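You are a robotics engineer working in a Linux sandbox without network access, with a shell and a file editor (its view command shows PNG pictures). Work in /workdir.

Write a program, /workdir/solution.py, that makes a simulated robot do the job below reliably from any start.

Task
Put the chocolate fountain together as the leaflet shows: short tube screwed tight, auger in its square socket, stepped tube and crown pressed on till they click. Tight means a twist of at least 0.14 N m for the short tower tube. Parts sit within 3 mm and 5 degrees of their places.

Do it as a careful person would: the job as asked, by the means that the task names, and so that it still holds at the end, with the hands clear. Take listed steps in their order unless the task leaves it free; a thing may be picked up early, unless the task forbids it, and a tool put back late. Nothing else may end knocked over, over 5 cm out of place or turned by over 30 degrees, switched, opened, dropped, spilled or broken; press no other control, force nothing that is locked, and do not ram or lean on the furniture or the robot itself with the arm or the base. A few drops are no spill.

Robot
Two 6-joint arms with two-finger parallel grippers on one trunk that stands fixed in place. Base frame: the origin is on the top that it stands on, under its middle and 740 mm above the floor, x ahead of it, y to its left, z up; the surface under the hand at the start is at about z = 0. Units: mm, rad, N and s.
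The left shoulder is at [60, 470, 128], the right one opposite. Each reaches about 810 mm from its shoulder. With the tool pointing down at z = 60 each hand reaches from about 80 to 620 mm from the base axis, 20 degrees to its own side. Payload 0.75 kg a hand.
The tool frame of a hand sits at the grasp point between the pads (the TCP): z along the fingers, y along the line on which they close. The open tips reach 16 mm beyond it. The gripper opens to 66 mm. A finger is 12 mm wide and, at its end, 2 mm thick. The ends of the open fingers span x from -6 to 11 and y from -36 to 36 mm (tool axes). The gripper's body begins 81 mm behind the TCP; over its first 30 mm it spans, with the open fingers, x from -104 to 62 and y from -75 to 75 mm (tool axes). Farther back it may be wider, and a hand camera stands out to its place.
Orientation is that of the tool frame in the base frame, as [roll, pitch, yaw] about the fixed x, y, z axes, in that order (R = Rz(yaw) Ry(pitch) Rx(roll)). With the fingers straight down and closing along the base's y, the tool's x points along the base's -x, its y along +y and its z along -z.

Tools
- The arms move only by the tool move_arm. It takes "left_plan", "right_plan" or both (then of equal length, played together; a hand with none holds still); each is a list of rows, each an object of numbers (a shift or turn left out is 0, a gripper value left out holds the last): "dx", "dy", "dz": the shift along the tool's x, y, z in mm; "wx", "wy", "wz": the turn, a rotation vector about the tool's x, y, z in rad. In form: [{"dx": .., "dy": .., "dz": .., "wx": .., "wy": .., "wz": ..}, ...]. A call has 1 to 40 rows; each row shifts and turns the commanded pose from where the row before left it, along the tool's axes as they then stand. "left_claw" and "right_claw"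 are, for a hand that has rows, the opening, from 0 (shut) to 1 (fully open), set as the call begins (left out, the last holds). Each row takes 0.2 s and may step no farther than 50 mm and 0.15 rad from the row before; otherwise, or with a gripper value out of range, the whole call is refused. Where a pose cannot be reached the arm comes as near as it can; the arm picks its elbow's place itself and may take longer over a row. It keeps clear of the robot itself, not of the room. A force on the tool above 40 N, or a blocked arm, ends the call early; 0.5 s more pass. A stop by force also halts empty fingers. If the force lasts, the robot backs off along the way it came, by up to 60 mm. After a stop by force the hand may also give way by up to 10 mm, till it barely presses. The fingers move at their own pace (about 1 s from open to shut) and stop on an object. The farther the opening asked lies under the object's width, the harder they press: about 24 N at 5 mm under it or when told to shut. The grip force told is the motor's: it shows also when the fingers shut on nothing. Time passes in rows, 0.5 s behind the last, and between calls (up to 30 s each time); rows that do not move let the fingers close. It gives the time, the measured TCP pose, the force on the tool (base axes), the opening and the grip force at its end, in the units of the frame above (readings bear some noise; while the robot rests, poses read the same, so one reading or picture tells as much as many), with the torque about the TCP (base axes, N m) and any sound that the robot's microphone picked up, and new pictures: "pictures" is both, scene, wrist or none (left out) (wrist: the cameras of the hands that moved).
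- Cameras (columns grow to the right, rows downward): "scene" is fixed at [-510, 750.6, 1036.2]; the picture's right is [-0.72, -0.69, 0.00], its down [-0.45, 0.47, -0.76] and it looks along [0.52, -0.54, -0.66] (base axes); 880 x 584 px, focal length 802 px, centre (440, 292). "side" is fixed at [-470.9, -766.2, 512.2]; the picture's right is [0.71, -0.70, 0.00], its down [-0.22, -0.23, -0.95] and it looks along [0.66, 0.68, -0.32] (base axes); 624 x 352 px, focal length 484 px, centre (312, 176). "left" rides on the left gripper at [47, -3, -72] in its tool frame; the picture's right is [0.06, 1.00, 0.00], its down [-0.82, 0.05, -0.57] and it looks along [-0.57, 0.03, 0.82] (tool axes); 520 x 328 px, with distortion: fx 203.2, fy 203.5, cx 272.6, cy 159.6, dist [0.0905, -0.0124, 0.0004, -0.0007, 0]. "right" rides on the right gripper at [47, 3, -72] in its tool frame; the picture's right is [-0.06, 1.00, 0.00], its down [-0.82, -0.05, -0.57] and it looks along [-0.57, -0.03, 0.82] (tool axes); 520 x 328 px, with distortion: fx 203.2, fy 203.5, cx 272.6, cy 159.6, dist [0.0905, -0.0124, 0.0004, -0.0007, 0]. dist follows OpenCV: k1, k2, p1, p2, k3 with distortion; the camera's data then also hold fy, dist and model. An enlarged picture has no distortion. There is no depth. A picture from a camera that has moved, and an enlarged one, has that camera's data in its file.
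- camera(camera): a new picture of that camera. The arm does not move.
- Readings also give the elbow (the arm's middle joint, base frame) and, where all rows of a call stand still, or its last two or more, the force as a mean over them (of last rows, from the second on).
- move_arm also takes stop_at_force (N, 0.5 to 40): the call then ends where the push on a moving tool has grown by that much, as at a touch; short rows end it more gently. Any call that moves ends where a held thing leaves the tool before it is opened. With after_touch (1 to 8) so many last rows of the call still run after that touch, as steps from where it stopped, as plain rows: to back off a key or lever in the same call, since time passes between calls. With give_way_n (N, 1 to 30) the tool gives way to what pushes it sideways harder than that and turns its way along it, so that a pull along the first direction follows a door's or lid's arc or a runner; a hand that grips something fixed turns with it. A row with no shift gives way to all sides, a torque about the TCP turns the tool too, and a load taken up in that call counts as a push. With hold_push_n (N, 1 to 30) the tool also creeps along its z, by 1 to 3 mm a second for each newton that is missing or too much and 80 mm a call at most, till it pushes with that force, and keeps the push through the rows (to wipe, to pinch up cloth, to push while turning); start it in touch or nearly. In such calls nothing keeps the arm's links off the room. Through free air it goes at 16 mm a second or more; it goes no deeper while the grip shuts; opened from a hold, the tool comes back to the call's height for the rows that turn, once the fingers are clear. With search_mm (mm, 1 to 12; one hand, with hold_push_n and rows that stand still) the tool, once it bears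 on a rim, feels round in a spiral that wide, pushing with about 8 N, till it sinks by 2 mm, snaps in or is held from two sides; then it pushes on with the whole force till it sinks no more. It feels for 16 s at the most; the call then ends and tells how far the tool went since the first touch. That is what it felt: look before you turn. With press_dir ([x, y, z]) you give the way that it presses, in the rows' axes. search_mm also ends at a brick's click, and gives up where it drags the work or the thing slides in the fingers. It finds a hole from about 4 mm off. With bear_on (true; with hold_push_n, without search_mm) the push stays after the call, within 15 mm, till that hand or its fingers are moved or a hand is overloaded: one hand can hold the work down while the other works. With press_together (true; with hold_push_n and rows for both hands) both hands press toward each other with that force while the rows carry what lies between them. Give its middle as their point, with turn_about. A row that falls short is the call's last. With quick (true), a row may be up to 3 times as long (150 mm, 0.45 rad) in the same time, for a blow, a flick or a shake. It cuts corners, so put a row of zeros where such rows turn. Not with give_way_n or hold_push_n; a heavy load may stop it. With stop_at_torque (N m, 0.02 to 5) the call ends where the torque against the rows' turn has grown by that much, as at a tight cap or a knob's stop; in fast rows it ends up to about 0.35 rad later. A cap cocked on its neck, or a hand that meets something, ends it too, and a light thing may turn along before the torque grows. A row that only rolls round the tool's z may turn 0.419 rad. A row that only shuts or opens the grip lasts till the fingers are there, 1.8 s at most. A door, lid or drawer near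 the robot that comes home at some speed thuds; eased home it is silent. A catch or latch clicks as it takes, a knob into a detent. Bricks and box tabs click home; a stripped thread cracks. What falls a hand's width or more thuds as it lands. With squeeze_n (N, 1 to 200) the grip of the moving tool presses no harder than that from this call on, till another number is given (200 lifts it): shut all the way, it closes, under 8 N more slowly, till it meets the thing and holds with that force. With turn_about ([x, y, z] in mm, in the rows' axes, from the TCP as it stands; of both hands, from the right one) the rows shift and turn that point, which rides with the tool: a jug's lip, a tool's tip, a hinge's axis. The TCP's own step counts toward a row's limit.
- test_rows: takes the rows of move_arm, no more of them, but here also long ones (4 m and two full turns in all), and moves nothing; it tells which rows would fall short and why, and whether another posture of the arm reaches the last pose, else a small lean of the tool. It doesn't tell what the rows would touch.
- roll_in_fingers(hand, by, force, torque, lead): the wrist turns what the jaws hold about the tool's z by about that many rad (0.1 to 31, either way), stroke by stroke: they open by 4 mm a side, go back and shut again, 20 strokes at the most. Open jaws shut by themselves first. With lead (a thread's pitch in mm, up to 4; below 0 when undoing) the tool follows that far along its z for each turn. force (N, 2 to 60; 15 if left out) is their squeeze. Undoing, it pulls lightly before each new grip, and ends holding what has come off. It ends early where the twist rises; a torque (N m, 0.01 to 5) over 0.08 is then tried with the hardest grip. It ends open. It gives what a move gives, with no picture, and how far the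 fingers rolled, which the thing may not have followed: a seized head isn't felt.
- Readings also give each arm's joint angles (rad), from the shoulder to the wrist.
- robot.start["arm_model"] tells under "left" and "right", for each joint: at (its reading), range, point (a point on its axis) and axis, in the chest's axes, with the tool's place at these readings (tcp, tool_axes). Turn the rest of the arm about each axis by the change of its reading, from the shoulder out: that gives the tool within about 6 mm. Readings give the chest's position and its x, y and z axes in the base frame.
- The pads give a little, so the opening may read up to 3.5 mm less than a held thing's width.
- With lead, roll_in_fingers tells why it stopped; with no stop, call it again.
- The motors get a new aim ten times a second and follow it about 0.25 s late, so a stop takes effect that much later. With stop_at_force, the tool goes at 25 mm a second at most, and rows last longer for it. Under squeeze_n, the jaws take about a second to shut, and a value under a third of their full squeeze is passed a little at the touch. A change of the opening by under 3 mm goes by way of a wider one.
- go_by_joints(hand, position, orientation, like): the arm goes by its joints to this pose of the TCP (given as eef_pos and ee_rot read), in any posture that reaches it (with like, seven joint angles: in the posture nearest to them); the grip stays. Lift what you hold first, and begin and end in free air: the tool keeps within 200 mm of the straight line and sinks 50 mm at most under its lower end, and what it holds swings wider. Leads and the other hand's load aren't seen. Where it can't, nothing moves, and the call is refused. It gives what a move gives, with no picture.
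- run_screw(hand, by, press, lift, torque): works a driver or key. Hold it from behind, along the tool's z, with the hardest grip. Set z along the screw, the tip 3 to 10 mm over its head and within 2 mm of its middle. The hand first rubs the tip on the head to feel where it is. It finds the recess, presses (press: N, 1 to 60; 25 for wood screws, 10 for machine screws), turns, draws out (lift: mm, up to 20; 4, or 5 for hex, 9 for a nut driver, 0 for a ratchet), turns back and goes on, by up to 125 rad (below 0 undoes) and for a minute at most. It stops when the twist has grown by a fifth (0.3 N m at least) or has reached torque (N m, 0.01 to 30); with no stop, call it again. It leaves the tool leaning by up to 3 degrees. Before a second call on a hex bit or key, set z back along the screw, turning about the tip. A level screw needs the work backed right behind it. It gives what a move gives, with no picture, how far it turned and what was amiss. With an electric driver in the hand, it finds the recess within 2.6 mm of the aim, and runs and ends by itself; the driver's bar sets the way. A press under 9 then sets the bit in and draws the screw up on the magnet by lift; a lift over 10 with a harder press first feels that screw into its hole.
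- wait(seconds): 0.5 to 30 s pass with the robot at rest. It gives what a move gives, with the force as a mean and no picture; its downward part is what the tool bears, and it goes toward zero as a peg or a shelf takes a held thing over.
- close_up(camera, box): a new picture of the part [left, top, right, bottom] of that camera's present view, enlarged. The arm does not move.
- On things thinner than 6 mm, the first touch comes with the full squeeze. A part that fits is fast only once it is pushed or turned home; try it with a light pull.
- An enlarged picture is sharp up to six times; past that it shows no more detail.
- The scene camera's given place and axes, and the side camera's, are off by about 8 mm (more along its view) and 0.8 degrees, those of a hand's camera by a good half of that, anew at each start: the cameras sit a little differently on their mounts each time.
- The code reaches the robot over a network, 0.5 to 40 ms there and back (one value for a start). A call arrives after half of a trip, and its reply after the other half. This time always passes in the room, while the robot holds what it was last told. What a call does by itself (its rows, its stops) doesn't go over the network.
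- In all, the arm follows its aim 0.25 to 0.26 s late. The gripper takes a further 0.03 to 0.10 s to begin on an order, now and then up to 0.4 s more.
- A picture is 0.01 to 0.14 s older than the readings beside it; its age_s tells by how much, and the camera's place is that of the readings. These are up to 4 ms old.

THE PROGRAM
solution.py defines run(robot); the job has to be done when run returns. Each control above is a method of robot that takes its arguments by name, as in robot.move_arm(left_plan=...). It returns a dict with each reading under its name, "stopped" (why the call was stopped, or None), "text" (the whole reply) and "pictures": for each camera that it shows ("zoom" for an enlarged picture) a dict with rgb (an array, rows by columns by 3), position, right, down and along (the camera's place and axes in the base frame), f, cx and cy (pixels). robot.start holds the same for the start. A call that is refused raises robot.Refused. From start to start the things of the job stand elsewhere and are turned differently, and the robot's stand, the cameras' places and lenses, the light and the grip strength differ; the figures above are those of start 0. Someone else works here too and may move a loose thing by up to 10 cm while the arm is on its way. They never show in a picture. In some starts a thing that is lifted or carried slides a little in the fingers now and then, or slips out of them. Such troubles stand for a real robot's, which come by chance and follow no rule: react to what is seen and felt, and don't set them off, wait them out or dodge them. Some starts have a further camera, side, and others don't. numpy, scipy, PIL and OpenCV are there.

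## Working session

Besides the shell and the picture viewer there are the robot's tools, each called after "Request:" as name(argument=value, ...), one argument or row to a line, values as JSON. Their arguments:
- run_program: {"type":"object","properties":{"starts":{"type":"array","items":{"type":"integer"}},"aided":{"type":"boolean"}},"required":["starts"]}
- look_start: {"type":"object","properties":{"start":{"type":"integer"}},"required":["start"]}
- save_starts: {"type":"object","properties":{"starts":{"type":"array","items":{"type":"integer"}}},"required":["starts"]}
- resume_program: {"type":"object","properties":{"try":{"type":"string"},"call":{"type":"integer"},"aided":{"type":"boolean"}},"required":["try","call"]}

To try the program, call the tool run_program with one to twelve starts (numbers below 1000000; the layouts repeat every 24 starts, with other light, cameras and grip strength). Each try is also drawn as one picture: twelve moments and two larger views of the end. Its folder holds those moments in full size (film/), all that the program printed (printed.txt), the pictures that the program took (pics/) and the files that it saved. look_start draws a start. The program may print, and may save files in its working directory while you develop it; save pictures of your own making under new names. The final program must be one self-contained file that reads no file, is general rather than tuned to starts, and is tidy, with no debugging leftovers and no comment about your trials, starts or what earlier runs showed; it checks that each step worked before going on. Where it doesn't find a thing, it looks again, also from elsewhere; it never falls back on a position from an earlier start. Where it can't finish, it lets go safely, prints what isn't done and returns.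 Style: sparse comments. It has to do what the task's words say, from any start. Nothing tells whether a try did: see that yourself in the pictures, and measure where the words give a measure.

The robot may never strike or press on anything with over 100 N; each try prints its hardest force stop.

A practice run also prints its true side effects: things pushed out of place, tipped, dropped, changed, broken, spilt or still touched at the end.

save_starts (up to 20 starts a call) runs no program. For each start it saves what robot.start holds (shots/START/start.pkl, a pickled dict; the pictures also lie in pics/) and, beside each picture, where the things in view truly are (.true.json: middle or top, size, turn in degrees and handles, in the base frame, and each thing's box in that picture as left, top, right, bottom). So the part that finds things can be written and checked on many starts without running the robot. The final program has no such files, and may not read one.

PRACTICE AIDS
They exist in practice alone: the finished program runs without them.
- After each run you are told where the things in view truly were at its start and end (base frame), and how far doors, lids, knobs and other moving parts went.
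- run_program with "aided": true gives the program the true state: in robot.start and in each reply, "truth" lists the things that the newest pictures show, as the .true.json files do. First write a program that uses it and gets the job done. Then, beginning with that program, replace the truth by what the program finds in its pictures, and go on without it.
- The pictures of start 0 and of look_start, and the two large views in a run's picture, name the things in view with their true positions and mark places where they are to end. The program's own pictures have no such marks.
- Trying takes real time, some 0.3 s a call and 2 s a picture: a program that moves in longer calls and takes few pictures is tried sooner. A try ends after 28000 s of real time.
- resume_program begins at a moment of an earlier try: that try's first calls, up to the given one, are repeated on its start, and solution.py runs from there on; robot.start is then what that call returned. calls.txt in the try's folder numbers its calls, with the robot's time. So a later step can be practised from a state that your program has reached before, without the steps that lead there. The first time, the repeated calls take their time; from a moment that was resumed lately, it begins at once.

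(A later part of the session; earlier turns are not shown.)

```bash
cd /workdir; sed -n 1722,1992p solution.py
```

```text
        self.grasp(step, plan, -55 * (self.frame(step.name).R @ plan.grip.R)[:, 2])
        giver.jaws(grip.opening)
        giver.shift(-60 * giver.pose()[1][:, 2], touch=True)
        self.track(step)
        cell.park(giver)

    def upright(self, point, low, nominal):
        """The tool's pose near nominal that holds the part upright, with its height low at the point."""
        body = self.plan.arm.held
        p, R = self.model.local(body)
        axes = turn(swing(nominal @ R[:, 2], UP)) @ nominal
        if not body.shape.round:
            axes = turn(UP * wrap(rotvec(self.frame('base').R @ (axes @ R).T)[2], np.pi / 2)) @ axes
        return point - axes @ (p + low * R[:, 2]), axes

    def withdraw(self, arm):
        """Draws an open hand that is at the tower back from it, in the plane between its fingers."""
        p, R, _ = arm.pose()
        if self.radius(p) < 40 and p[2] < self.top() + 25:
            arm.shift(15 * UP + 70 * unit(np.cross(UP, R[:, 1])) - 20 * R[:, 2], touch=True)

    def unthread(self, step):
        """Lifts the held part off the tower, if it is on it."""
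        foot = self.frame(step.name).p
        if self.radius(foot) < 30:
            self.plan.arm.shift(UP * max(self.top() + 15 - foot[2], 1), touch=True)

    def set_down(self, step):
        """Lowers the held part onto the table, where it is or else on a free spot, and lets go of it."""
        def spots():
            p, R, _ = arm.pose()
            yield p * [1, 1, 0], R, 4
            cell.park(cell.other(arm))
            for x, y, az, pitch in product((300, 220, 380), (240, 320, 160, 400), (0, .7, -.7), (0, .5)):
                spot = np.array([x, y * np.sign(arm.chain.shoulder[1]), 0])
                R = attitude(arm.chain.bearing(spot) + az, pitch)
                if step.name != 'auger' and load[2][2, 2] < -0.4:
                    R = turn(swing(R @ load[2][:, 2], UP)) @ R
                yield spot, R, 30

        cell, (arm, grip, _) = self.cell, self.plan
        load, solids = (SHAPES[step.name], *self.model.local(arm.held)), cell.solids([arm.held])
        skin = np.vstack([shape.skin @ R.T + p for shape, p, R in [load, *hand_solids(np.zeros(3), EYE, grip.opening)]])
        for k, (spot, R, margin) in enumerate(spots()):
            p = spot - (skin @ R.T)[:, 2].min() * UP
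            q = arm.posture(p + 90 * UP, R) if k else arm.q
            down = q is not None and arm.straight(p - 5 * UP, R, 5, q)
            if down and all(cell.clearance(arm, q, solids, grip.opening, load, -99) > margin for q in down[::-2]):
                path = cell.route(arm, q)
                if path:
                    cell.follow(arm, path)
                    arm.drive(down[:2], touch=True)
                    arm.drive(down[1:], touch=True, stop_at_force=12)
                    del self.parts[step.name]
                    arm.jaws(grip.opening)
                    arm.shift(40 * UP - 50 * R[:, 2], touch=True)
                    return spot
        raise Trouble(f'there is no room to set the {step.name} down')


# ---------------------------------------------------------------- the assembly

class Job(Handler):
    def __init__(self, robot):
        super().__init__(robot)
        self.done, self.last_seen = [], None

    def over(self, gate, above):
        return self.upright(self.frame(gate.part).at(gate.high) + above * UP, gate.low, self.plan.put)

    def offset(self, gate):
        return self.cell.frame(self.plan.arm.held).at(gate.low) - self.frame(gate.part).at(gate.high)

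    def watch(self, step, gate):
        arm, watcher = self.plan.arm, self.cell.other(self.plan.arm)
        self.track(step)
        self.cell.look(watcher.hand, arm.held)
        if gate.part == 'auger':
            self.cell.renew('auger', [.2, .2, .2, .012, .012, .02])
        for camera in watcher.hand, arm.hand:
            self.cell.look(camera, self.parts[gate.part])

    def enter(self, step, gate):
        """Lines the held part up just above the gate and lowers it in; where it catches, it is lifted again."""
        arm = self.plan.arm
        for attempt in range(8):
            arm.slide(*self.over(gate, 10 if attempt == 0 else 6), touch=attempt > 0)
            if attempt > 1:
                self.resight(self.cell.other(arm).hand, arm.hand)
            if attempt > 1 and step.name == 'auger' and gate.tight:
                f, angle = self.frame('auger'), 9 * DEG * (attempt - 1) * (-1) ** attempt
                self.cell.place('auger', *screwed(f.p, f.R, angle), [1] * 3 + [.01] * 3, arm.hand, pivot=step.height)
            if gate.tight or attempt or gate is step.gates[0]:
                self.watch(step, gate)
            arm.slide(*self.over(gate, 4))
            aside = RNG.normal(size=3) * [.5, .5, 0] * (attempt > 2)
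            for _ in range(6):
                e = self.offset(gate) + aside
                if norm(e[:2]) < (0.6 if gate.tight else 1.5):
                    break
                arm.shift(-e * [1, 1, 0] - UP * (max(0.3, e[2] - 4) if e[2] > 1 else e[2] - 5))
            e = self.offset(gate) + aside
            arm.shift(-e * [.5, .5, 0] - UP * (e[2] + 8), 2.5, touch=True)
            if gate.tight or arm.width < step.width - 6:
                self.track(step)
            if self.offset(gate)[2] < -3.5:
                return
        raise Trouble(f'the {step.name} does not go onto the {gate.part}')

    def lower(self, step):
        """Lowers the part to its seat, with a little more push each time."""
        arm, gate = self.plan.arm, step.gates[-1]
        for push in (7, 10) if step.name == 'stepped tube' else (2, 4, 7, 10):
            depth = self.seat(step)[2] + gate.low - self.frame(gate.part).at(gate.high)[2]
            arm.slide(*self.over(gate, depth - push), 4, touch=True)
            self.track(step)
            if self.offset(gate)[2] - depth < 2 and (self.cell.snaps or step.name != 'stepped tube'):
                break

    def insert(self, step):
        cell, arm, first = self.cell, self.plan.arm, step.gates[0]
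        watcher = cell.other(arm)
        if step.name == 'auger':
            self.read_socket(watcher)
        hover = self.top() + 15 - self.frame(first.part).at(first.high)[2] + first.low
        way = [arm.posture(*self.over(gate, above)) for gate, above in ((first, hover), (step.gates[-1], -10))]
        if any(q is None for q in way):
            raise Awry(f'the {step.name} is held awry')
        bulk = [solid for q in way for solid in arm.solids(q)]
        self.station(watcher, step, bulk)
        self.resight(watcher.hand)
        if not cell.route(arm, way[0]):
            cell.park(watcher)
            cell.travel(arm, arm.posture(*self.over(first, hover)))
            self.station(watcher, step, bulk)
        cell.travel(arm, arm.posture(*self.over(first, hover)))
        self.track(step)
        before = self.frame('base').p
        self.resight(watcher.hand)
        if norm(self.frame('base').p - before) > 10:
            raise Moved('base')
        for gate in step.gates:
            self.enter(step, gate)
        if step.name not in ('short tube', 'crown'):
            self.lower(step)
        f = self.frame(step.name)
        cell.place(step.name, f.p, f.R, [1, 1, 3, .02, .02, .05], parent=self.parts['base'])
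        arm.jaws(66)

    def stroke(self, arm, angle, **options):
        """Turns the gripped short tube clockwise about its axis, following the thread."""
        (p, R, _), axis, path = arm.pose(), self.frame('short tube').at(50), [arm.q]
        for a in np.linspace(0, angle, int(angle / 0.14) + 2)[1:]:
            spin, sink = turn(-a * UP), a * LEAD / 2 / np.pi + min(a, 1)
            path.append(arm.posture(axis + spin @ (p - axis) - sink * UP, spin @ R, path[-1]))
            if path[-1] is None:
                raise Trouble('the wrist does not turn that far')
        arm.drive(path[1:], touch=True, **options)

    def centre(self, arm, step):
        """Rolls the open hand back round the short tube and centres it. Returns the twist read with nothing to turn."""
        sense = np.sign(arm.chain.axes[5] @ arm.chain.R0[:, 2])
        arm.drive(arm.sweep(arm.q, np.r_[arm.q[:5], -2.85 * sense]))
        arm.drive([arm.q + [0, 0, 0, 0, 0, 0.1 * sense]])
        idle = arm.twist
        self.resight(arm.hand)
        if not self.sits(step, 4, 14):
            raise Askew('the short tube is not on the boss')
        R = arm.pose(np.r_[arm.q[:5], -2.7 * sense])[1]
        arm.settle(self.frame(step.name).at(48), turn(swing(R[:, 2], -UP)) @ R, 0.8, 4)
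        return idle

    def screw(self, step):
        """Turns the short tube home stroke by stroke, and then tight."""
        cell, foot, peaks = self.cell, self.frame(step.name).p, []
        arm = min(cell.arms.values(), key=lambda a: norm(foot - a.chain.shoulder) + 0.1 * norm(foot - a.pose()[0]))
        square = attitude(arm.chain.bearing(foot), 0)
        self.withdraw(cell.other(arm))
        cell.park(cell.other(arm))
        if arm.pose()[1][2, 2] > -0.98 or norm(arm.pose()[0] - foot) > 80:
            self.withdraw(arm)
            cell.travel(arm, arm.posture(foot + 65 * UP + 65 * square[:, 0], square), claw=66)
            self.resight(arm.hand)
            arm.slide(self.frame(step.name).at(55), square)
        try:
            for _ in range(9):
                idle, left = self.centre(arm, step), (self.frame(step.name).p - self.seat(step))[2]
                arm.jaws(0)
                if left > 1:
                    self.stroke(arm, min((left - 0.6) * 2 * np.pi / LEAD, 5.2), stop_at_torque=0.15)
                for _ in range(30 if left <= 1 else 0):
                    self.stroke(arm, 0.04 if peaks else 0.08)
                    peaks += [arm.twist - idle] * (arm.twist - idle > 0.25)
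                    if len(peaks) > 3 or arm.twist - idle > 0.4:
                        break
                arm.jaws(66)
                if peaks:
                    print(f'The short tube is tightened with {max(peaks):.2f} N m.')
                    return
            raise Trouble('the short tube does not get tight')
        finally:
            arm.jaws(66)
            arm.drive(arm.sweep(arm.q, np.r_[arm.q[:5], 0]))

    def flats(self, arm, height, reach):
        """The pose that has the fingers' lower edges, that far behind their tips, at this height on the tower."""
        base = self.frame('base')
        R = attitude(arm.chain.bearing(base.p) + 0.5 * np.sign(arm.chain.shoulder[1]), 70 * DEG)
        return base.at(height) - R @ [8 + .319 * reach, 0, 16.3 - .948 * reach], R

    def press(self, arm, height, opening, reach, aside, joints, trust=False):
        """Presses on the tower with both fingers, till that many joints have clicked or one comes undone.
        With trust, joints that bear the whole push in silence count as home."""
        cell, (p, R) = self.cell, self.flats(arm, height + 10, reach)
        away = 70 * unit(np.cross(UP, R[:, 1])) + 10 * UP if aside else 30 * UP
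        cell.travel(arm, arm.posture(p + away, R), claw=opening)
        self.resight(*HANDS)
        arm.settle(self.flats(arm, height + 10, reach)[0] + 0.7 * away * aside, R, 1, 4)
        if aside:
            arm.slide(*self.flats(arm, height + 10, reach))
        for above in range(2, -20, -3):
            reply = arm.slide(*self.flats(arm, height + above, reach), 3, touch=True)
            if cell.snaps >= joints or 'pop' in str(reply.get('heard')):
                break
        else:
            if trust and arm.pose()[0][2] > self.flats(arm, height - 6, reach)[0][2]:
                print('No click is heard, but the tower bears a full push and sinks no more.')
                cell.snaps = joints
        arm.slide(*self.flats(arm, height + 12, reach), touch=True)
        arm.shift(away, touch=True)

    def latch(self, step):
        """Presses till the part's joint and all below it have clicked. The small tier passes a push to the lowest."""
        arm, joints = self.plan.arm, JOINTS[step.name]
        tube, crown, tier = (253, 18, 8, False), (273, 42, 18, False), (215, 60, 10, True)
        for attempt in range(4):
            self.press(arm, *(crown if step.name == 'crown' else tube), joints, trust=attempt > 0)
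            if step.name == 'crown':
                self.press(arm, *tier, self.cell.snaps + 1)
            if self.cell.snaps >= joints:
                return
        raise Trouble(f'the {step.name} does not click')

    def finish(self, step):
        if step.name == 'short tube':
            self.screw(step)
        for arm in self.cell.arms.values():
            self.withdraw(arm)
        self.resight(*HANDS)
        if self.cell.snaps < JOINTS.get(step.name, -9):
            if not self.sits(step, 3.5, 9):
                raise Askew(f'the {step.name} is not on the tower')
            self.latch(step)
            self.resight(*HANDS)
        if not self.sits(step):
            raise Askew(f'the {step.name} does not sit right')

    def locate(self, step):
        """Looks for a part that has got away: on the tower, and then wherever it may have fallen."""
        name, cell = step.name, self.cell
        if self.radius(self.last_seen) < 50:
            self.parts.pop(name, None)
            cell.place(name, self.seat(step), self.frame('base').R, [2, 2, 5, .03, .03, .1], parent=self.parts['base'])
            for arm in cell.arms.values():
                self.station(arm, step)
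            self.resight(*HANDS)
            if self.sits(step, 3.5, 14 if name == 'short tube' else 4):
                return
        if name == 'auger' and self.radius(self.last_seen) > 50:
            f = self.frame('stand')
            self.scout.suppose('stand', f.p, f.R)
```

Request:
run_program(
  starts=[94,95,96,98,99,100,101,102,103,104,113,116],
)

```text
start 94: the program ran to its end; ended at 833 s after 525 calls; force stops 0; side effects: none; picture: runs/043_start94/film.png
truly, at the start (base frame, mm): fountain auger middle [215.0, -281.0, 101.0], turned -98.0 degrees; large fountain tier middle [274.0, 426.0, 21.0], turned -73.0 degrees; middle fountain tier middle [409.0, -285.0, 19.0], turned -63.0 degrees; small fountain tier middle [297.0, -473.0, 17.0], turned 124.0 degrees; short tower tube middle [198.0, -157.0, 38.0], turned 96.0 degrees; stepped tower tube middle [315.0, 242.0, 56.0], turned -4.0 degrees; fountain crown middle [199.0, 170.0, 16.0], turned -170.0 degrees; fountain base middle [300.0, 0.0, 52.0], turned -90.0 degrees; auger stand middle [215.0, -281.0, 11.0], turned -98.0 degrees; fountain leaflet middle [560.0, 267.0, 133.0], turned -99.0 degrees
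truly, at the end (base frame, mm): fountain auger middle [300.0, 0.0, 174.0], turned -90.0 degrees; large fountain tier middle [300.0, 0.0, 128.0], turned -159.0 degrees; middle fountain tier middle [300.0, 0.0, 174.0], turned 7.0 degrees; small fountain tier middle [300.0, 0.0, 214.0], turned -103.0 degrees; short tower tube middle [300.0, 0.0, 116.0], turned -82.0 degrees; stepped tower tube middle [300.0, 0.0, 197.0], turned -95.0 degrees; fountain crown middle [300.0, 0.0, 257.0], turned 99.0 degrees; auger stand middle [213.0, -283.0, 11.0], turned -98.0 degrees
The short tube is tightened with 0.36 N m.
The short tube is in place.
The auger is in place.
The large tier is in place.
The stepped tube is in place.
Setback with the middle tier: a part has left the right hand.
The middle tier is in place.
The small tier is in place.
The crown is in place.

start 95: the program ran to its end; ended at 699 s after 467 calls; force stops 0; side effects: none; picture: runs/043_start95/film.png
truly, at the start (base frame, mm): fountain auger middle [194.0, -369.0, 101.0], turned -92.0 degrees; large fountain tier middle [177.0, 173.0, 21.0], turned 151.0 degrees; middle fountain tier middle [337.0, -296.0, 19.0], turned -48.0 degrees; small fountain tier middle [426.0, -489.0, 17.0], turned -61.0 degrees; short tower tube middle [148.0, -98.0, 38.0], turned 146.0 degrees; stepped tower tube middle [494.0, -82.0, 56.0], turned -156.0 degrees; fountain crown middle [223.0, 372.0, 16.0], turned -6.0 degrees; fountain base middle [300.0, -50.0, 52.0], turned -90.0 degrees; auger stand middle [194.0, -369.0, 11.0], turned -92.0 degrees; fountain leaflet middle [521.0, 309.0, 133.0], turned -79.0 degrees
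truly, at the end (base frame, mm): fountain auger middle [300.0, -50.0, 174.0], turned -90.0 degrees; large fountain tier middle [300.0, -51.0, 128.0], turned 108.0 degrees; middle fountain tier middle [300.0, -50.0, 174.0], turned 12.0 degrees; small fountain tier middle [301.0, -50.0, 214.0], turned 86.0 degrees; short tower tube middle [300.0, -50.0, 116.0], turned -8.0 degrees; stepped tower tube middle [300.0, -50.0, 197.0], turned -154.0 degrees; fountain crown middle [300.0, -50.0, 257.0], turned -127.0 degrees; auger stand middle [193.0, -369.0, 11.0], turned -92.0 degrees; fountain leaflet middle [521.0, 309.0, 133.0], turned -79.0 degrees
The short tube is tightened with 0.65 N m.
The short tube is in place.
The auger is in place.
The large tier is in place.
The stepped tube is in place.
The middle tier is in place.
The small tier is in place.
The crown is in place.

start 96: the program ran to its end; ended at 680 s after 459 calls; force stops 0; side effects: none; picture: runs/043_start96/film.png
truly, at the start (base frame, mm): fountain auger middle [132.0, -268.0, 101.0], turned -108.0 degrees; large fountain tier middle [355.0, 213.0, 21.0], turned 3.0 degrees; middle fountain tier middle [275.0, -200.0, 19.0], turned -163.0 degrees; small fountain tier middle [431.0, -436.0, 17.0], turned 7.0 degrees; short tower tube middle [445.0, -221.0, 38.0], turned 94.0 degrees; stepped tower tube middle [112.0, -58.0, 56.0], turned -27.0 degrees; fountain crown middle [95.0, 254.0, 16.0], turned 42.0 degrees; auger stand middle [132.0, -268.0, 11.0], turned -108.0 degrees; fountain leaflet middle [562.0, 207.0, 133.0], turned -92.0 degrees; fountain base middle [300.0, 0.0, 52.0], turned -90.0 degrees
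truly, at the end (base frame, mm): fountain auger middle [301.0, -1.0, 174.0], turned -91.0 degrees; large fountain tier middle [301.0, -1.0, 128.0], turned 21.0 degrees; middle fountain tier middle [301.0, -1.0, 174.0], turned -105.0 degrees; small fountain tier middle [301.0, 0.0, 214.0], turned 143.0 degrees; short tower tube middle [301.0, -1.0, 116.0], turned -88.0 degrees; stepped tower tube middle [301.0, -1.0, 197.0], turned -88.0 degrees; fountain crown middle [301.0, -1.0, 257.0], turned 126.0 degrees; auger stand middle [132.0, -269.0, 11.0], turned -108.0 degrees
The short tube is tightened with 0.30 N m.
The short tube is in place.
The auger is in place.
The large tier is in place.
The stepped tube is in place.
The middle tier is in place.
The small tier is in place.
The crown is in place.

start 98: the program ran to its end; ended at 2563 s after 789 calls; force stops 0; side effects: none; picture: runs/043_start98/film.png
truly, at the start (base frame, mm): fountain auger middle [159.0, -254.0, 101.0], turned -76.0 degrees; large fountain tier middle [294.0, 195.0, 21.0], turned 56.0 degrees; middle fountain tier middle [500.0, -280.0, 19.0], turned 178.0 degrees; small fountain tier middle [334.0, -500.0, 17.0], turned 163.0 degrees; short tower tube middle [143.0, -31.0, 38.0], turned -34.0 degrees; stepped tower tube middle [118.0, 111.0, 56.0], turned 144.0 degrees; fountain crown middle [328.0, 345.0, 16.0], turned 83.0 degrees; fountain base middle [300.0, -50.0, 52.0], turned -90.0 degrees; auger stand middle [159.0, -254.0, 11.0], turned -76.0 degrees; fountain leaflet middle [596.0, 291.0, 133.0], turned -92.0 degrees
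truly, at the end (base frame, mm): fountain auger middle [300.0, -50.0, 174.0], turned -93.0 degrees; large fountain tier middle [299.0, -50.0, 133.0], turned 89.0 degrees; middle fountain tier middle [500.0, -280.0, 19.0], turned 178.0 degrees; small fountain tier middle [334.0, -500.0, 17.0], turned 163.0 degrees; short tower tube middle [300.0, -50.0, 116.0], turned 163.0 degrees; stepped tower tube middle [118.0, 111.0, 56.0], turned 144.0 degrees; fountain crown middle [328.0, 345.0, 16.0], turned 83.0 degrees; auger stand middle [159.0, -254.0, 11.0], turned -76.0 degrees
The short tube is tightened with 0.27 N m.
The short tube is in place.
The auger is in place.
Setback with the large tier: a part has left the left hand.
Setback with the large tier: the large tier is not where it was.
Setback with the large tier: the large tier is not to be found.
Setback with the large tier: the large tier is not to be found.
Setback with the large tier: the large tier is not to be found.
Setback with the large tier: the large tier is not to be found.
Setback with the large tier: the large tier is not to be found.
Stopped, as the large tier is not to be found. Not done: large tier, stepped tube, middle tier, small tier, crown

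start 99: the program ran to its end; ended at 894 s after 523 calls; force stops 0; side effects: none; picture: runs/043_start99/film.png
truly, at the start (base frame, mm): fountain auger middle [87.0, -116.0, 101.0], turned -75.0 degrees; large fountain tier middle [287.0, 288.0, 21.0], turned -105.0 degrees; middle fountain tier middle [478.0, -182.0, 19.0], turned 80.0 degrees; small fountain tier middle [207.0, -153.0, 17.0], turned 7.0 degrees; short tower tube middle [157.0, -295.0, 38.0], turned -137.0 degrees; stepped tower tube middle [100.0, 47.0, 56.0], turned -96.0 degrees; fountain crown middle [107.0, 172.0, 16.0], turned 89.0 degrees; fountain base middle [300.0, 50.0, 52.0], turned -90.0 degrees; auger stand middle [87.0, -116.0, 11.0], turned -75.0 degrees; fountain leaflet middle [573.0, 246.0, 133.0], turned -88.0 degrees
truly, at the end (base frame, mm): fountain auger middle [300.0, 50.0, 174.0], turned -179.0 degrees; large fountain tier middle [300.0, 50.0, 128.0], turned -151.0 degrees; middle fountain tier middle [301.0, 50.0, 174.0], turned 173.0 degrees; small fountain tier middle [299.0, 51.0, 214.0], turned -65.0 degrees; short tower tube middle [300.0, 50.0, 116.0], turned -52.0 degrees; stepped tower tube middle [300.0, 50.0, 197.0], turned -61.0 degrees; fountain crown middle [300.0, 50.0, 257.0], turned -176.0 degrees
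The short tube is tightened with 0.46 N m.
The short tube is in place.
The auger is in place.
The large tier is in place.
The stepped tube is in place.
The middle tier is in place.
The small tier is in place.
Setback with the crown: a part has left the left hand.
The crown is in place.

start 100: the program ran to its end; ended at 798 s after 520 calls; force stops 0; side effects: none; picture: runs/043_start100/film.png
truly, at the start (base frame, mm): fountain auger middle [137.0, -176.0, 101.0], turned -114.0 degrees; large fountain tier middle [296.0, 230.0, 21.0], turned 172.0 degrees; middle fountain tier middle [368.0, -227.0, 19.0], turned 132.0 degrees; small fountain tier middle [388.0, -400.0, 17.0], turned -139.0 degrees; short tower tube middle [502.0, -297.0, 38.0], turned 82.0 degrees; stepped tower tube middle [253.0, 365.0, 56.0], turned 28.0 degrees; fountain crown middle [114.0, 284.0, 16.0], turned 106.0 degrees; fountain base middle [300.0, 0.0, 52.0], turned -90.0 degrees; auger stand middle [137.0, -176.0, 11.0], turned -114.0 degrees; fountain leaflet middle [545.0, 313.0, 133.0], turned -92.0 degrees
truly, at the end (base frame, mm): fountain auger middle [300.0, 0.0, 174.0], turned -90.0 degrees; large fountain tier middle [301.0, 0.0, 128.0], turned 125.0 degrees; middle fountain tier middle [300.0, 1.0, 174.0], turned -163.0 degrees; small fountain tier middle [300.0, 0.0, 214.0], turned -28.0 degrees; short tower tube middle [300.0, 0.0, 116.0], turned -49.0 degrees; stepped tower tube middle [300.0, 0.0, 197.0], turned -106.0 degrees; fountain crown middle [300.0, 0.0, 257.0], turned 44.0 degrees; fountain leaflet middle [545.0, 313.0, 133.0], turned -92.0 degrees
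The short tube is tightened with 0.54 N m.
The short tube is in place.
The auger is in place.
The large tier is in place.
Setback with the stepped tube: the stepped tube does not show in the hand.
The stepped tube is in place.
The middle tier is in place.
Setback with the small tier: the small tier is not where it was.
The small tier is in place.
The crown is in place.

start 101: the program ran to its end; ended at 683 s after 462 calls; force stops 0; side effects: none; picture: runs/043_start101/film.png
truly, at the start (base frame, mm): fountain auger middle [98.0, -260.0, 101.0], turned -99.0 degrees; large fountain tier middle [310.0, 267.0, 21.0], turned -84.0 degrees; middle fountain tier middle [453.0, -196.0, 19.0], turned 83.0 degrees; small fountain tier middle [243.0, -438.0, 17.0], turned -90.0 degrees; short tower tube middle [213.0, -167.0, 38.0], turned -87.0 degrees; stepped tower tube middle [171.0, 156.0, 56.0], turned 53.0 degrees; fountain crown middle [133.0, 288.0, 16.0], turned 94.0 degrees; fountain base middle [300.0, 0.0, 52.0], turned -90.0 degrees; auger stand middle [98.0, -260.0, 11.0], turned -99.0 degrees; fountain leaflet middle [580.0, 295.0, 133.0], turned -92.0 degrees
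truly, at the end (base frame, mm): fountain auger middle [300.0, 0.0, 174.0], turned -90.0 degrees; large fountain tier middle [300.0, 0.0, 128.0], turned -55.0 degrees; middle fountain tier middle [300.0, 0.0, 174.0], turned 140.0 degrees; small fountain tier middle [300.0, 1.0, 214.0], turned 47.0 degrees; short tower tube middle [300.0, 0.0, 116.0], turned 76.0 degrees; stepped tower tube middle [300.0, 0.0, 197.0], turned 130.0 degrees; fountain crown middle [300.0, 0.0, 257.0], turned 170.0 degrees
The short tube is tightened with 0.51 N m.
The short tube is in place.
The auger is in place.
The large tier is in place.
The stepped tube is in place.
The middle tier is in place.
The small tier is in place.
The crown is in place.

start 102: the program ran to its end; ended at 672 s after 452 calls; force stops 0; side effects: none; picture: runs/043_start102/film.png
truly, at the start (base frame, mm): fountain auger middle [284.0, -207.0, 101.0], turned -60.0 degrees; large fountain tier middle [335.0, 292.0, 21.0], turned -41.0 degrees; middle fountain tier middle [525.0, -141.0, 19.0], turned 3.0 degrees; small fountain tier middle [306.0, -420.0, 17.0], turned -34.0 degrees; short tower tube middle [130.0, 104.0, 38.0], turned 157.0 degrees; stepped tower tube middle [119.0, 19.0, 56.0], turned -153.0 degrees; fountain crown middle [41.0, 295.0, 16.0], turned -167.0 degrees; fountain base middle [300.0, 0.0, 52.0], turned -90.0 degrees; auger stand middle [284.0, -207.0, 11.0], turned -60.0 degrees; fountain leaflet middle [582.0, 286.0, 133.0], turned -90.0 degrees
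truly, at the end (base frame, mm): fountain auger middle [300.0, 0.0, 174.0], turned -1.0 degrees; large fountain tier middle [300.0, 0.0, 128.0], turned -119.0 degrees; middle fountain tier middle [300.0, 0.0, 174.0], turned 48.0 degrees; small fountain tier middle [300.0, 0.0, 214.0], turned 86.0 degrees; short tower tube middle [300.0, 0.0, 116.0], turned -20.0 degrees; stepped tower tube middle [300.0, 0.0, 197.0], turned -108.0 degrees; fountain crown middle [300.0, 0.0, 257.0], turned 122.0 degrees
The short tube is tightened with 0.68 N m.
The short tube is in place.
The auger is in place.
The large tier is in place.
The stepped tube is in place.
The middle tier is in place.
The small tier is in place.
The crown is in place.

start 103: the program ran to its end; ended at 753 s after 515 calls; force stops 0; side effects: none; picture: runs/043_start103/film.png
truly, at the start (base frame, mm): fountain auger middle [224.0, -252.0, 101.0], turned -123.0 degrees; large fountain tier middle [341.0, 394.0, 21.0], turned -105.0 degrees; middle fountain tier middle [453.0, -205.0, 19.0], turned 79.0 degrees; small fountain tier middle [421.0, -432.0, 17.0], turned 130.0 degrees; short tower tube middle [10.0, -113.0, 38.0], turned -60.0 degrees; stepped tower tube middle [483.0, -8.0, 56.0], turned -132.0 degrees; fountain crown middle [263.0, 246.0, 16.0], turned -91.0 degrees; auger stand middle [224.0, -252.0, 11.0], turned -123.0 degrees; fountain base middle [300.0, 0.0, 52.0], turned -90.0 degrees; fountain leaflet middle [595.0, 298.0, 133.0], turned -93.0 degrees
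truly, at the end (base frame, mm): fountain auger middle [300.0, 0.0, 174.0], turned -90.0 degrees; large fountain tier middle [300.0, 0.0, 128.0], turned 148.0 degrees; middle fountain tier middle [300.0, 0.0, 174.0], turned 138.0 degrees; small fountain tier middle [300.0, 1.0, 214.0], turned -115.0 degrees; short tower tube middle [300.0, 0.0, 116.0], turned 74.0 degrees; stepped tower tube middle [300.0, 0.0, 197.0], turned -146.0 degrees; fountain crown middle [300.0, 0.0, 257.0], turned 163.0 degrees; auger stand middle [223.0, -252.0, 11.0], turned -123.0 degrees
Setback with the short tube: the short tube is not where it was.
The short tube is tightened with 0.42 N m.
The short tube is in place.
The auger is in place.
The large tier is in place.
The stepped tube is in place.
The middle tier is in place.
The small tier is in place.
The crown is in place.

start 104: the program ran to its end; ended at 693 s after 456 calls; force stops 0; side effects: none; picture: runs/043_start104/film.png
truly, at the start (base frame, mm): fountain auger middle [198.0, -263.0, 101.0], turned -86.0 degrees; large fountain tier middle [348.0, 347.0, 21.0], turned -153.0 degrees; middle fountain tier middle [390.0, -210.0, 19.0], turned 36.0 degrees; small fountain tier middle [260.0, -435.0, 17.0], turned -57.0 degrees; short tower tube middle [167.0, -152.0, 38.0], turned -178.0 degrees; stepped tower tube middle [210.0, 529.0, 56.0], turned -34.0 degrees; fountain crown middle [178.0, 305.0, 16.0], turned -30.0 degrees; fountain base middle [300.0, 50.0, 52.0], turned -90.0 degrees; auger stand middle [198.0, -263.0, 11.0], turned -86.0 degrees; fountain leaflet middle [596.0, 303.0, 133.0], turned -89.0 degrees
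truly, at the end (base frame, mm): fountain auger middle [300.0, 50.0, 174.0], turned -88.0 degrees; large fountain tier middle [300.0, 49.0, 128.0], turned 128.0 degrees; middle fountain tier middle [299.0, 50.0, 174.0], turned 125.0 degrees; small fountain tier middle [300.0, 50.0, 214.0], turned 90.0 degrees; short tower tube middle [300.0, 50.0, 116.0], turned 64.0 degrees; stepped tower tube middle [300.0, 50.0, 197.0], turned 160.0 degrees; fountain crown middle [300.0, 50.0, 257.0], turned -120.0 degrees; auger stand middle [196.0, -263.0, 11.0], turned -86.0 degrees
The short tube is tightened with 0.30 N m.
The short tube is in place.
The auger is in place.
The large tier is in place.
The stepped tube is in place.
The middle tier is in place.
The small tier is in place.
The crown is in place.

start 113: the program ran to its end; ended at 726 s after 507 calls; force stops 0; side effects: none; picture: runs/043_start113/film.png
truly, at the start (base frame, mm): fountain auger middle [121.0, -207.0, 101.0], turned -123.0 degrees; large fountain tier middle [344.0, 286.0, 21.0], turned -86.0 degrees; middle fountain tier middle [379.0, -166.0, 19.0], turned 179.0 degrees; small fountain tier middle [187.0, -362.0, 17.0], turned 80.0 degrees; short tower tube middle [11.0, 110.0, 38.0], turned -154.0 degrees; stepped tower tube middle [103.0, 288.0, 56.0], turned -53.0 degrees; fountain crown middle [213.0, 376.0, 16.0], turned -89.0 degrees; fountain base middle [250.0, 50.0, 52.0], turned -90.0 degrees; fountain leaflet middle [551.0, 368.0, 133.0], turned -89.0 degrees; auger stand middle [121.0, -207.0, 11.0], turned -123.0 degrees
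truly, at the end (base frame, mm): fountain auger middle [250.0, 50.0, 174.0], turned -179.0 degrees; large fountain tier middle [250.0, 50.0, 128.0], turned -130.0 degrees; middle fountain tier middle [250.0, 50.0, 174.0], turned -105.0 degrees; small fountain tier middle [250.0, 50.0, 214.0], turned -11.0 degrees; short tower tube middle [250.0, 50.0, 116.0], turned 41.0 degrees; stepped tower tube middle [250.0, 50.0, 197.0], turned -112.0 degrees; fountain crown middle [250.0, 50.0, 257.0], turned 138.0 degrees; fountain leaflet middle [551.0, 368.0, 133.0], turned -89.0 degrees
The short tube is tightened with 0.41 N m.
The short tube is in place.
The auger is in place.
The large tier is in place.
The stepped tube is in place.
The middle tier is in place.
The small tier is in place.
The crown is in place.

start 116: the program ran to its end; ended at 731 s after 476 calls; force stops 0; side effects: none; picture: runs/043_start116/film.png
truly, at the start (base frame, mm): fountain auger middle [162.0, -157.0, 101.0], turned -115.0 degrees; large fountain tier middle [355.0, 386.0, 21.0], turned -170.0 degrees; middle fountain tier middle [507.0, -244.0, 19.0], turned 83.0 degrees; small fountain tier middle [287.0, -382.0, 17.0], turned -173.0 degrees; short tower tube middle [184.0, -261.0, 38.0], turned 98.0 degrees; stepped tower tube middle [259.0, 202.0, 56.0], turned 79.0 degrees; fountain crown middle [158.0, 331.0, 16.0], turned 94.0 degrees; fountain base middle [300.0, 50.0, 52.0], turned -90.0 degrees; auger stand middle [162.0, -157.0, 11.0], turned -115.0 degrees; fountain leaflet middle [577.0, 350.0, 133.0], turned -92.0 degrees
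truly, at the end (base frame, mm): fountain auger middle [300.0, 50.0, 174.0], turned -91.0 degrees; large fountain tier middle [300.0, 50.0, 128.0], turned 85.0 degrees; middle fountain tier middle [300.0, 50.0, 174.0], turned 156.0 degrees; small fountain tier middle [300.0, 51.0, 214.0], turned -38.0 degrees; short tower tube middle [300.0, 50.0, 116.0], turned -167.0 degrees; stepped tower tube middle [300.0, 50.0, 197.0], turned 108.0 degrees; fountain crown middle [300.0, 50.0, 257.0], turned -29.0 degrees; fountain leaflet middle [577.0, 350.0, 133.0], turned -92.0 degrees
The short tube is tightened with 0.45 N m.
The short tube is in place.
The auger is in place.
The large tier is in place.
The stepped tube is in place.
Setback with the middle tier: the middle tier is not where it was.
The middle tier is in place.
The small tier is in place.
The crown is in place.
```

```bash
cd /workdir; cmp solution.py runs/043_start116/solution.py && echo same; ls runs/043_start98/film; grep -hE 'Setback|Stopped|No click' runs/04[23]_start*/printed.txt | sort | uniq -c; echo; grep -lE 'has left the' runs/04[23]_start*/printed.txt; grep -h tightened runs/04[23]_start*/printed.txt | awk '{print $7}' | sort -n | sed -n '1p;$p'
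```

```text
same
00_0s.png
01_46s.png
02_99s.png
03_240s.png
04_372s.png
05_596s.png
06_885s.png
07_1128s.png
08_1406s.png
09_1914s.png
10_2236s.png
11_2563s.png
      1 Setback with the auger: the auger is not where it was.
      3 Setback with the crown: a part has left the left hand.
      1 Setback with the crown: the crown is not where it was.
      2 Setback with the large tier: a part has left the left hand.
      5 Setback with the large tier: the large tier is not to be found.
      3 Setback with the large tier: the large tier is not where it was.
      2 Setback with the middle tier: a part has left the right hand.
      2 Setback with the middle tier: the middle tier is not where it was.
      4 Setback with the short tube: a part has left the right hand.
      1 Setback with the short tube: the short tube is not where it was.
      1 Setback with the small tier: the small tier is not where it was.
      1 Setback with the stepped tube: the stepped tube does not show in the hand.
      1 Stopped, as the large tier is not to be found. Not done: large tier, stepped tube, middle tier, small tier, crown

runs/042_start85/printed.txt
runs/042_start86/printed.txt
runs/042_start90/printed.txt
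runs/043_start94/printed.txt
runs/043_start98/printed.txt
runs/043_start99/printed.txt
0.27
0.77
```

View /workdir/runs/043_start98/film.png

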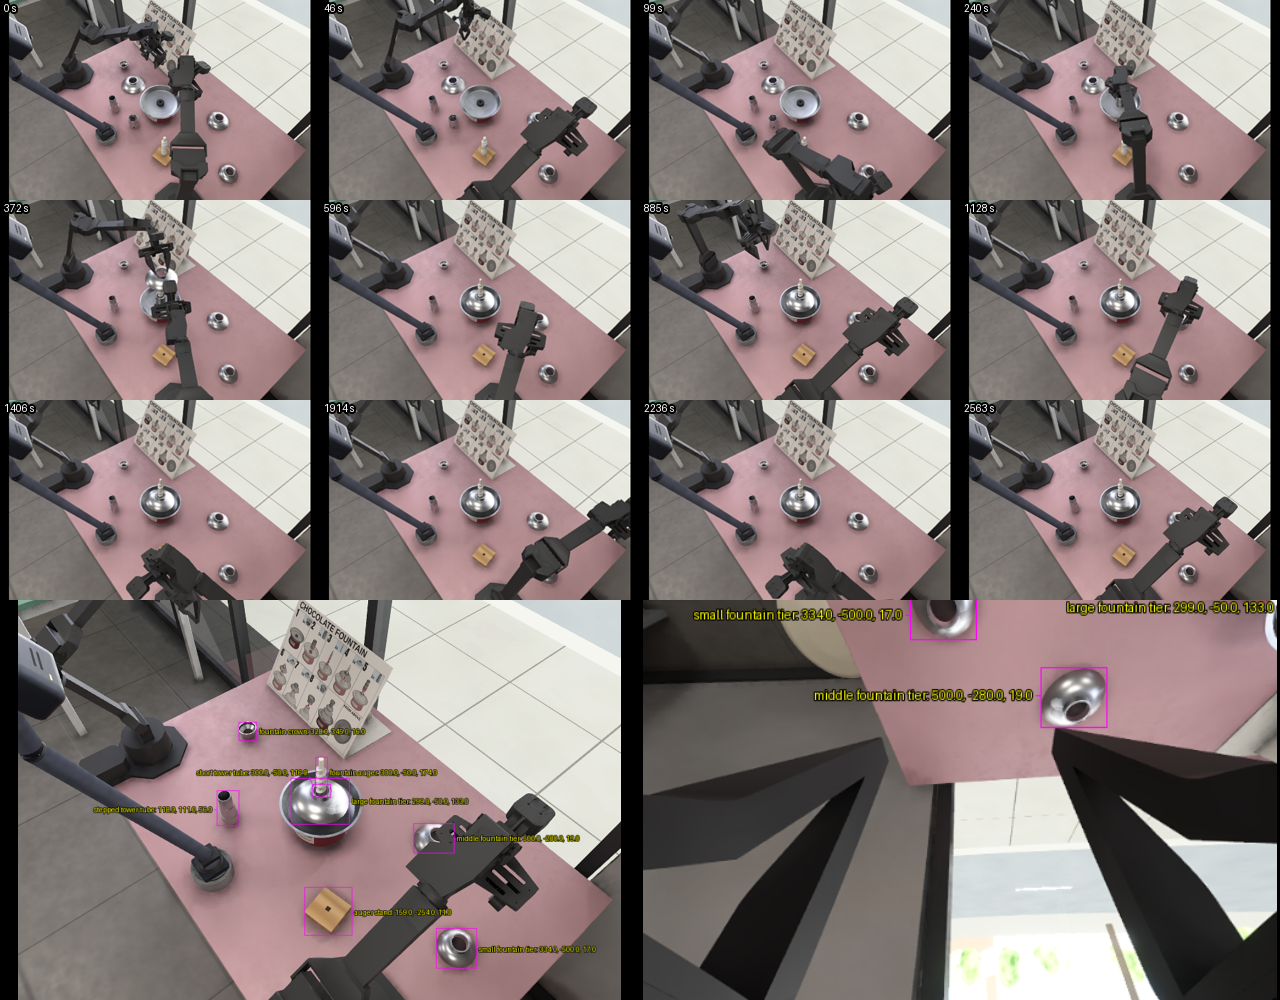

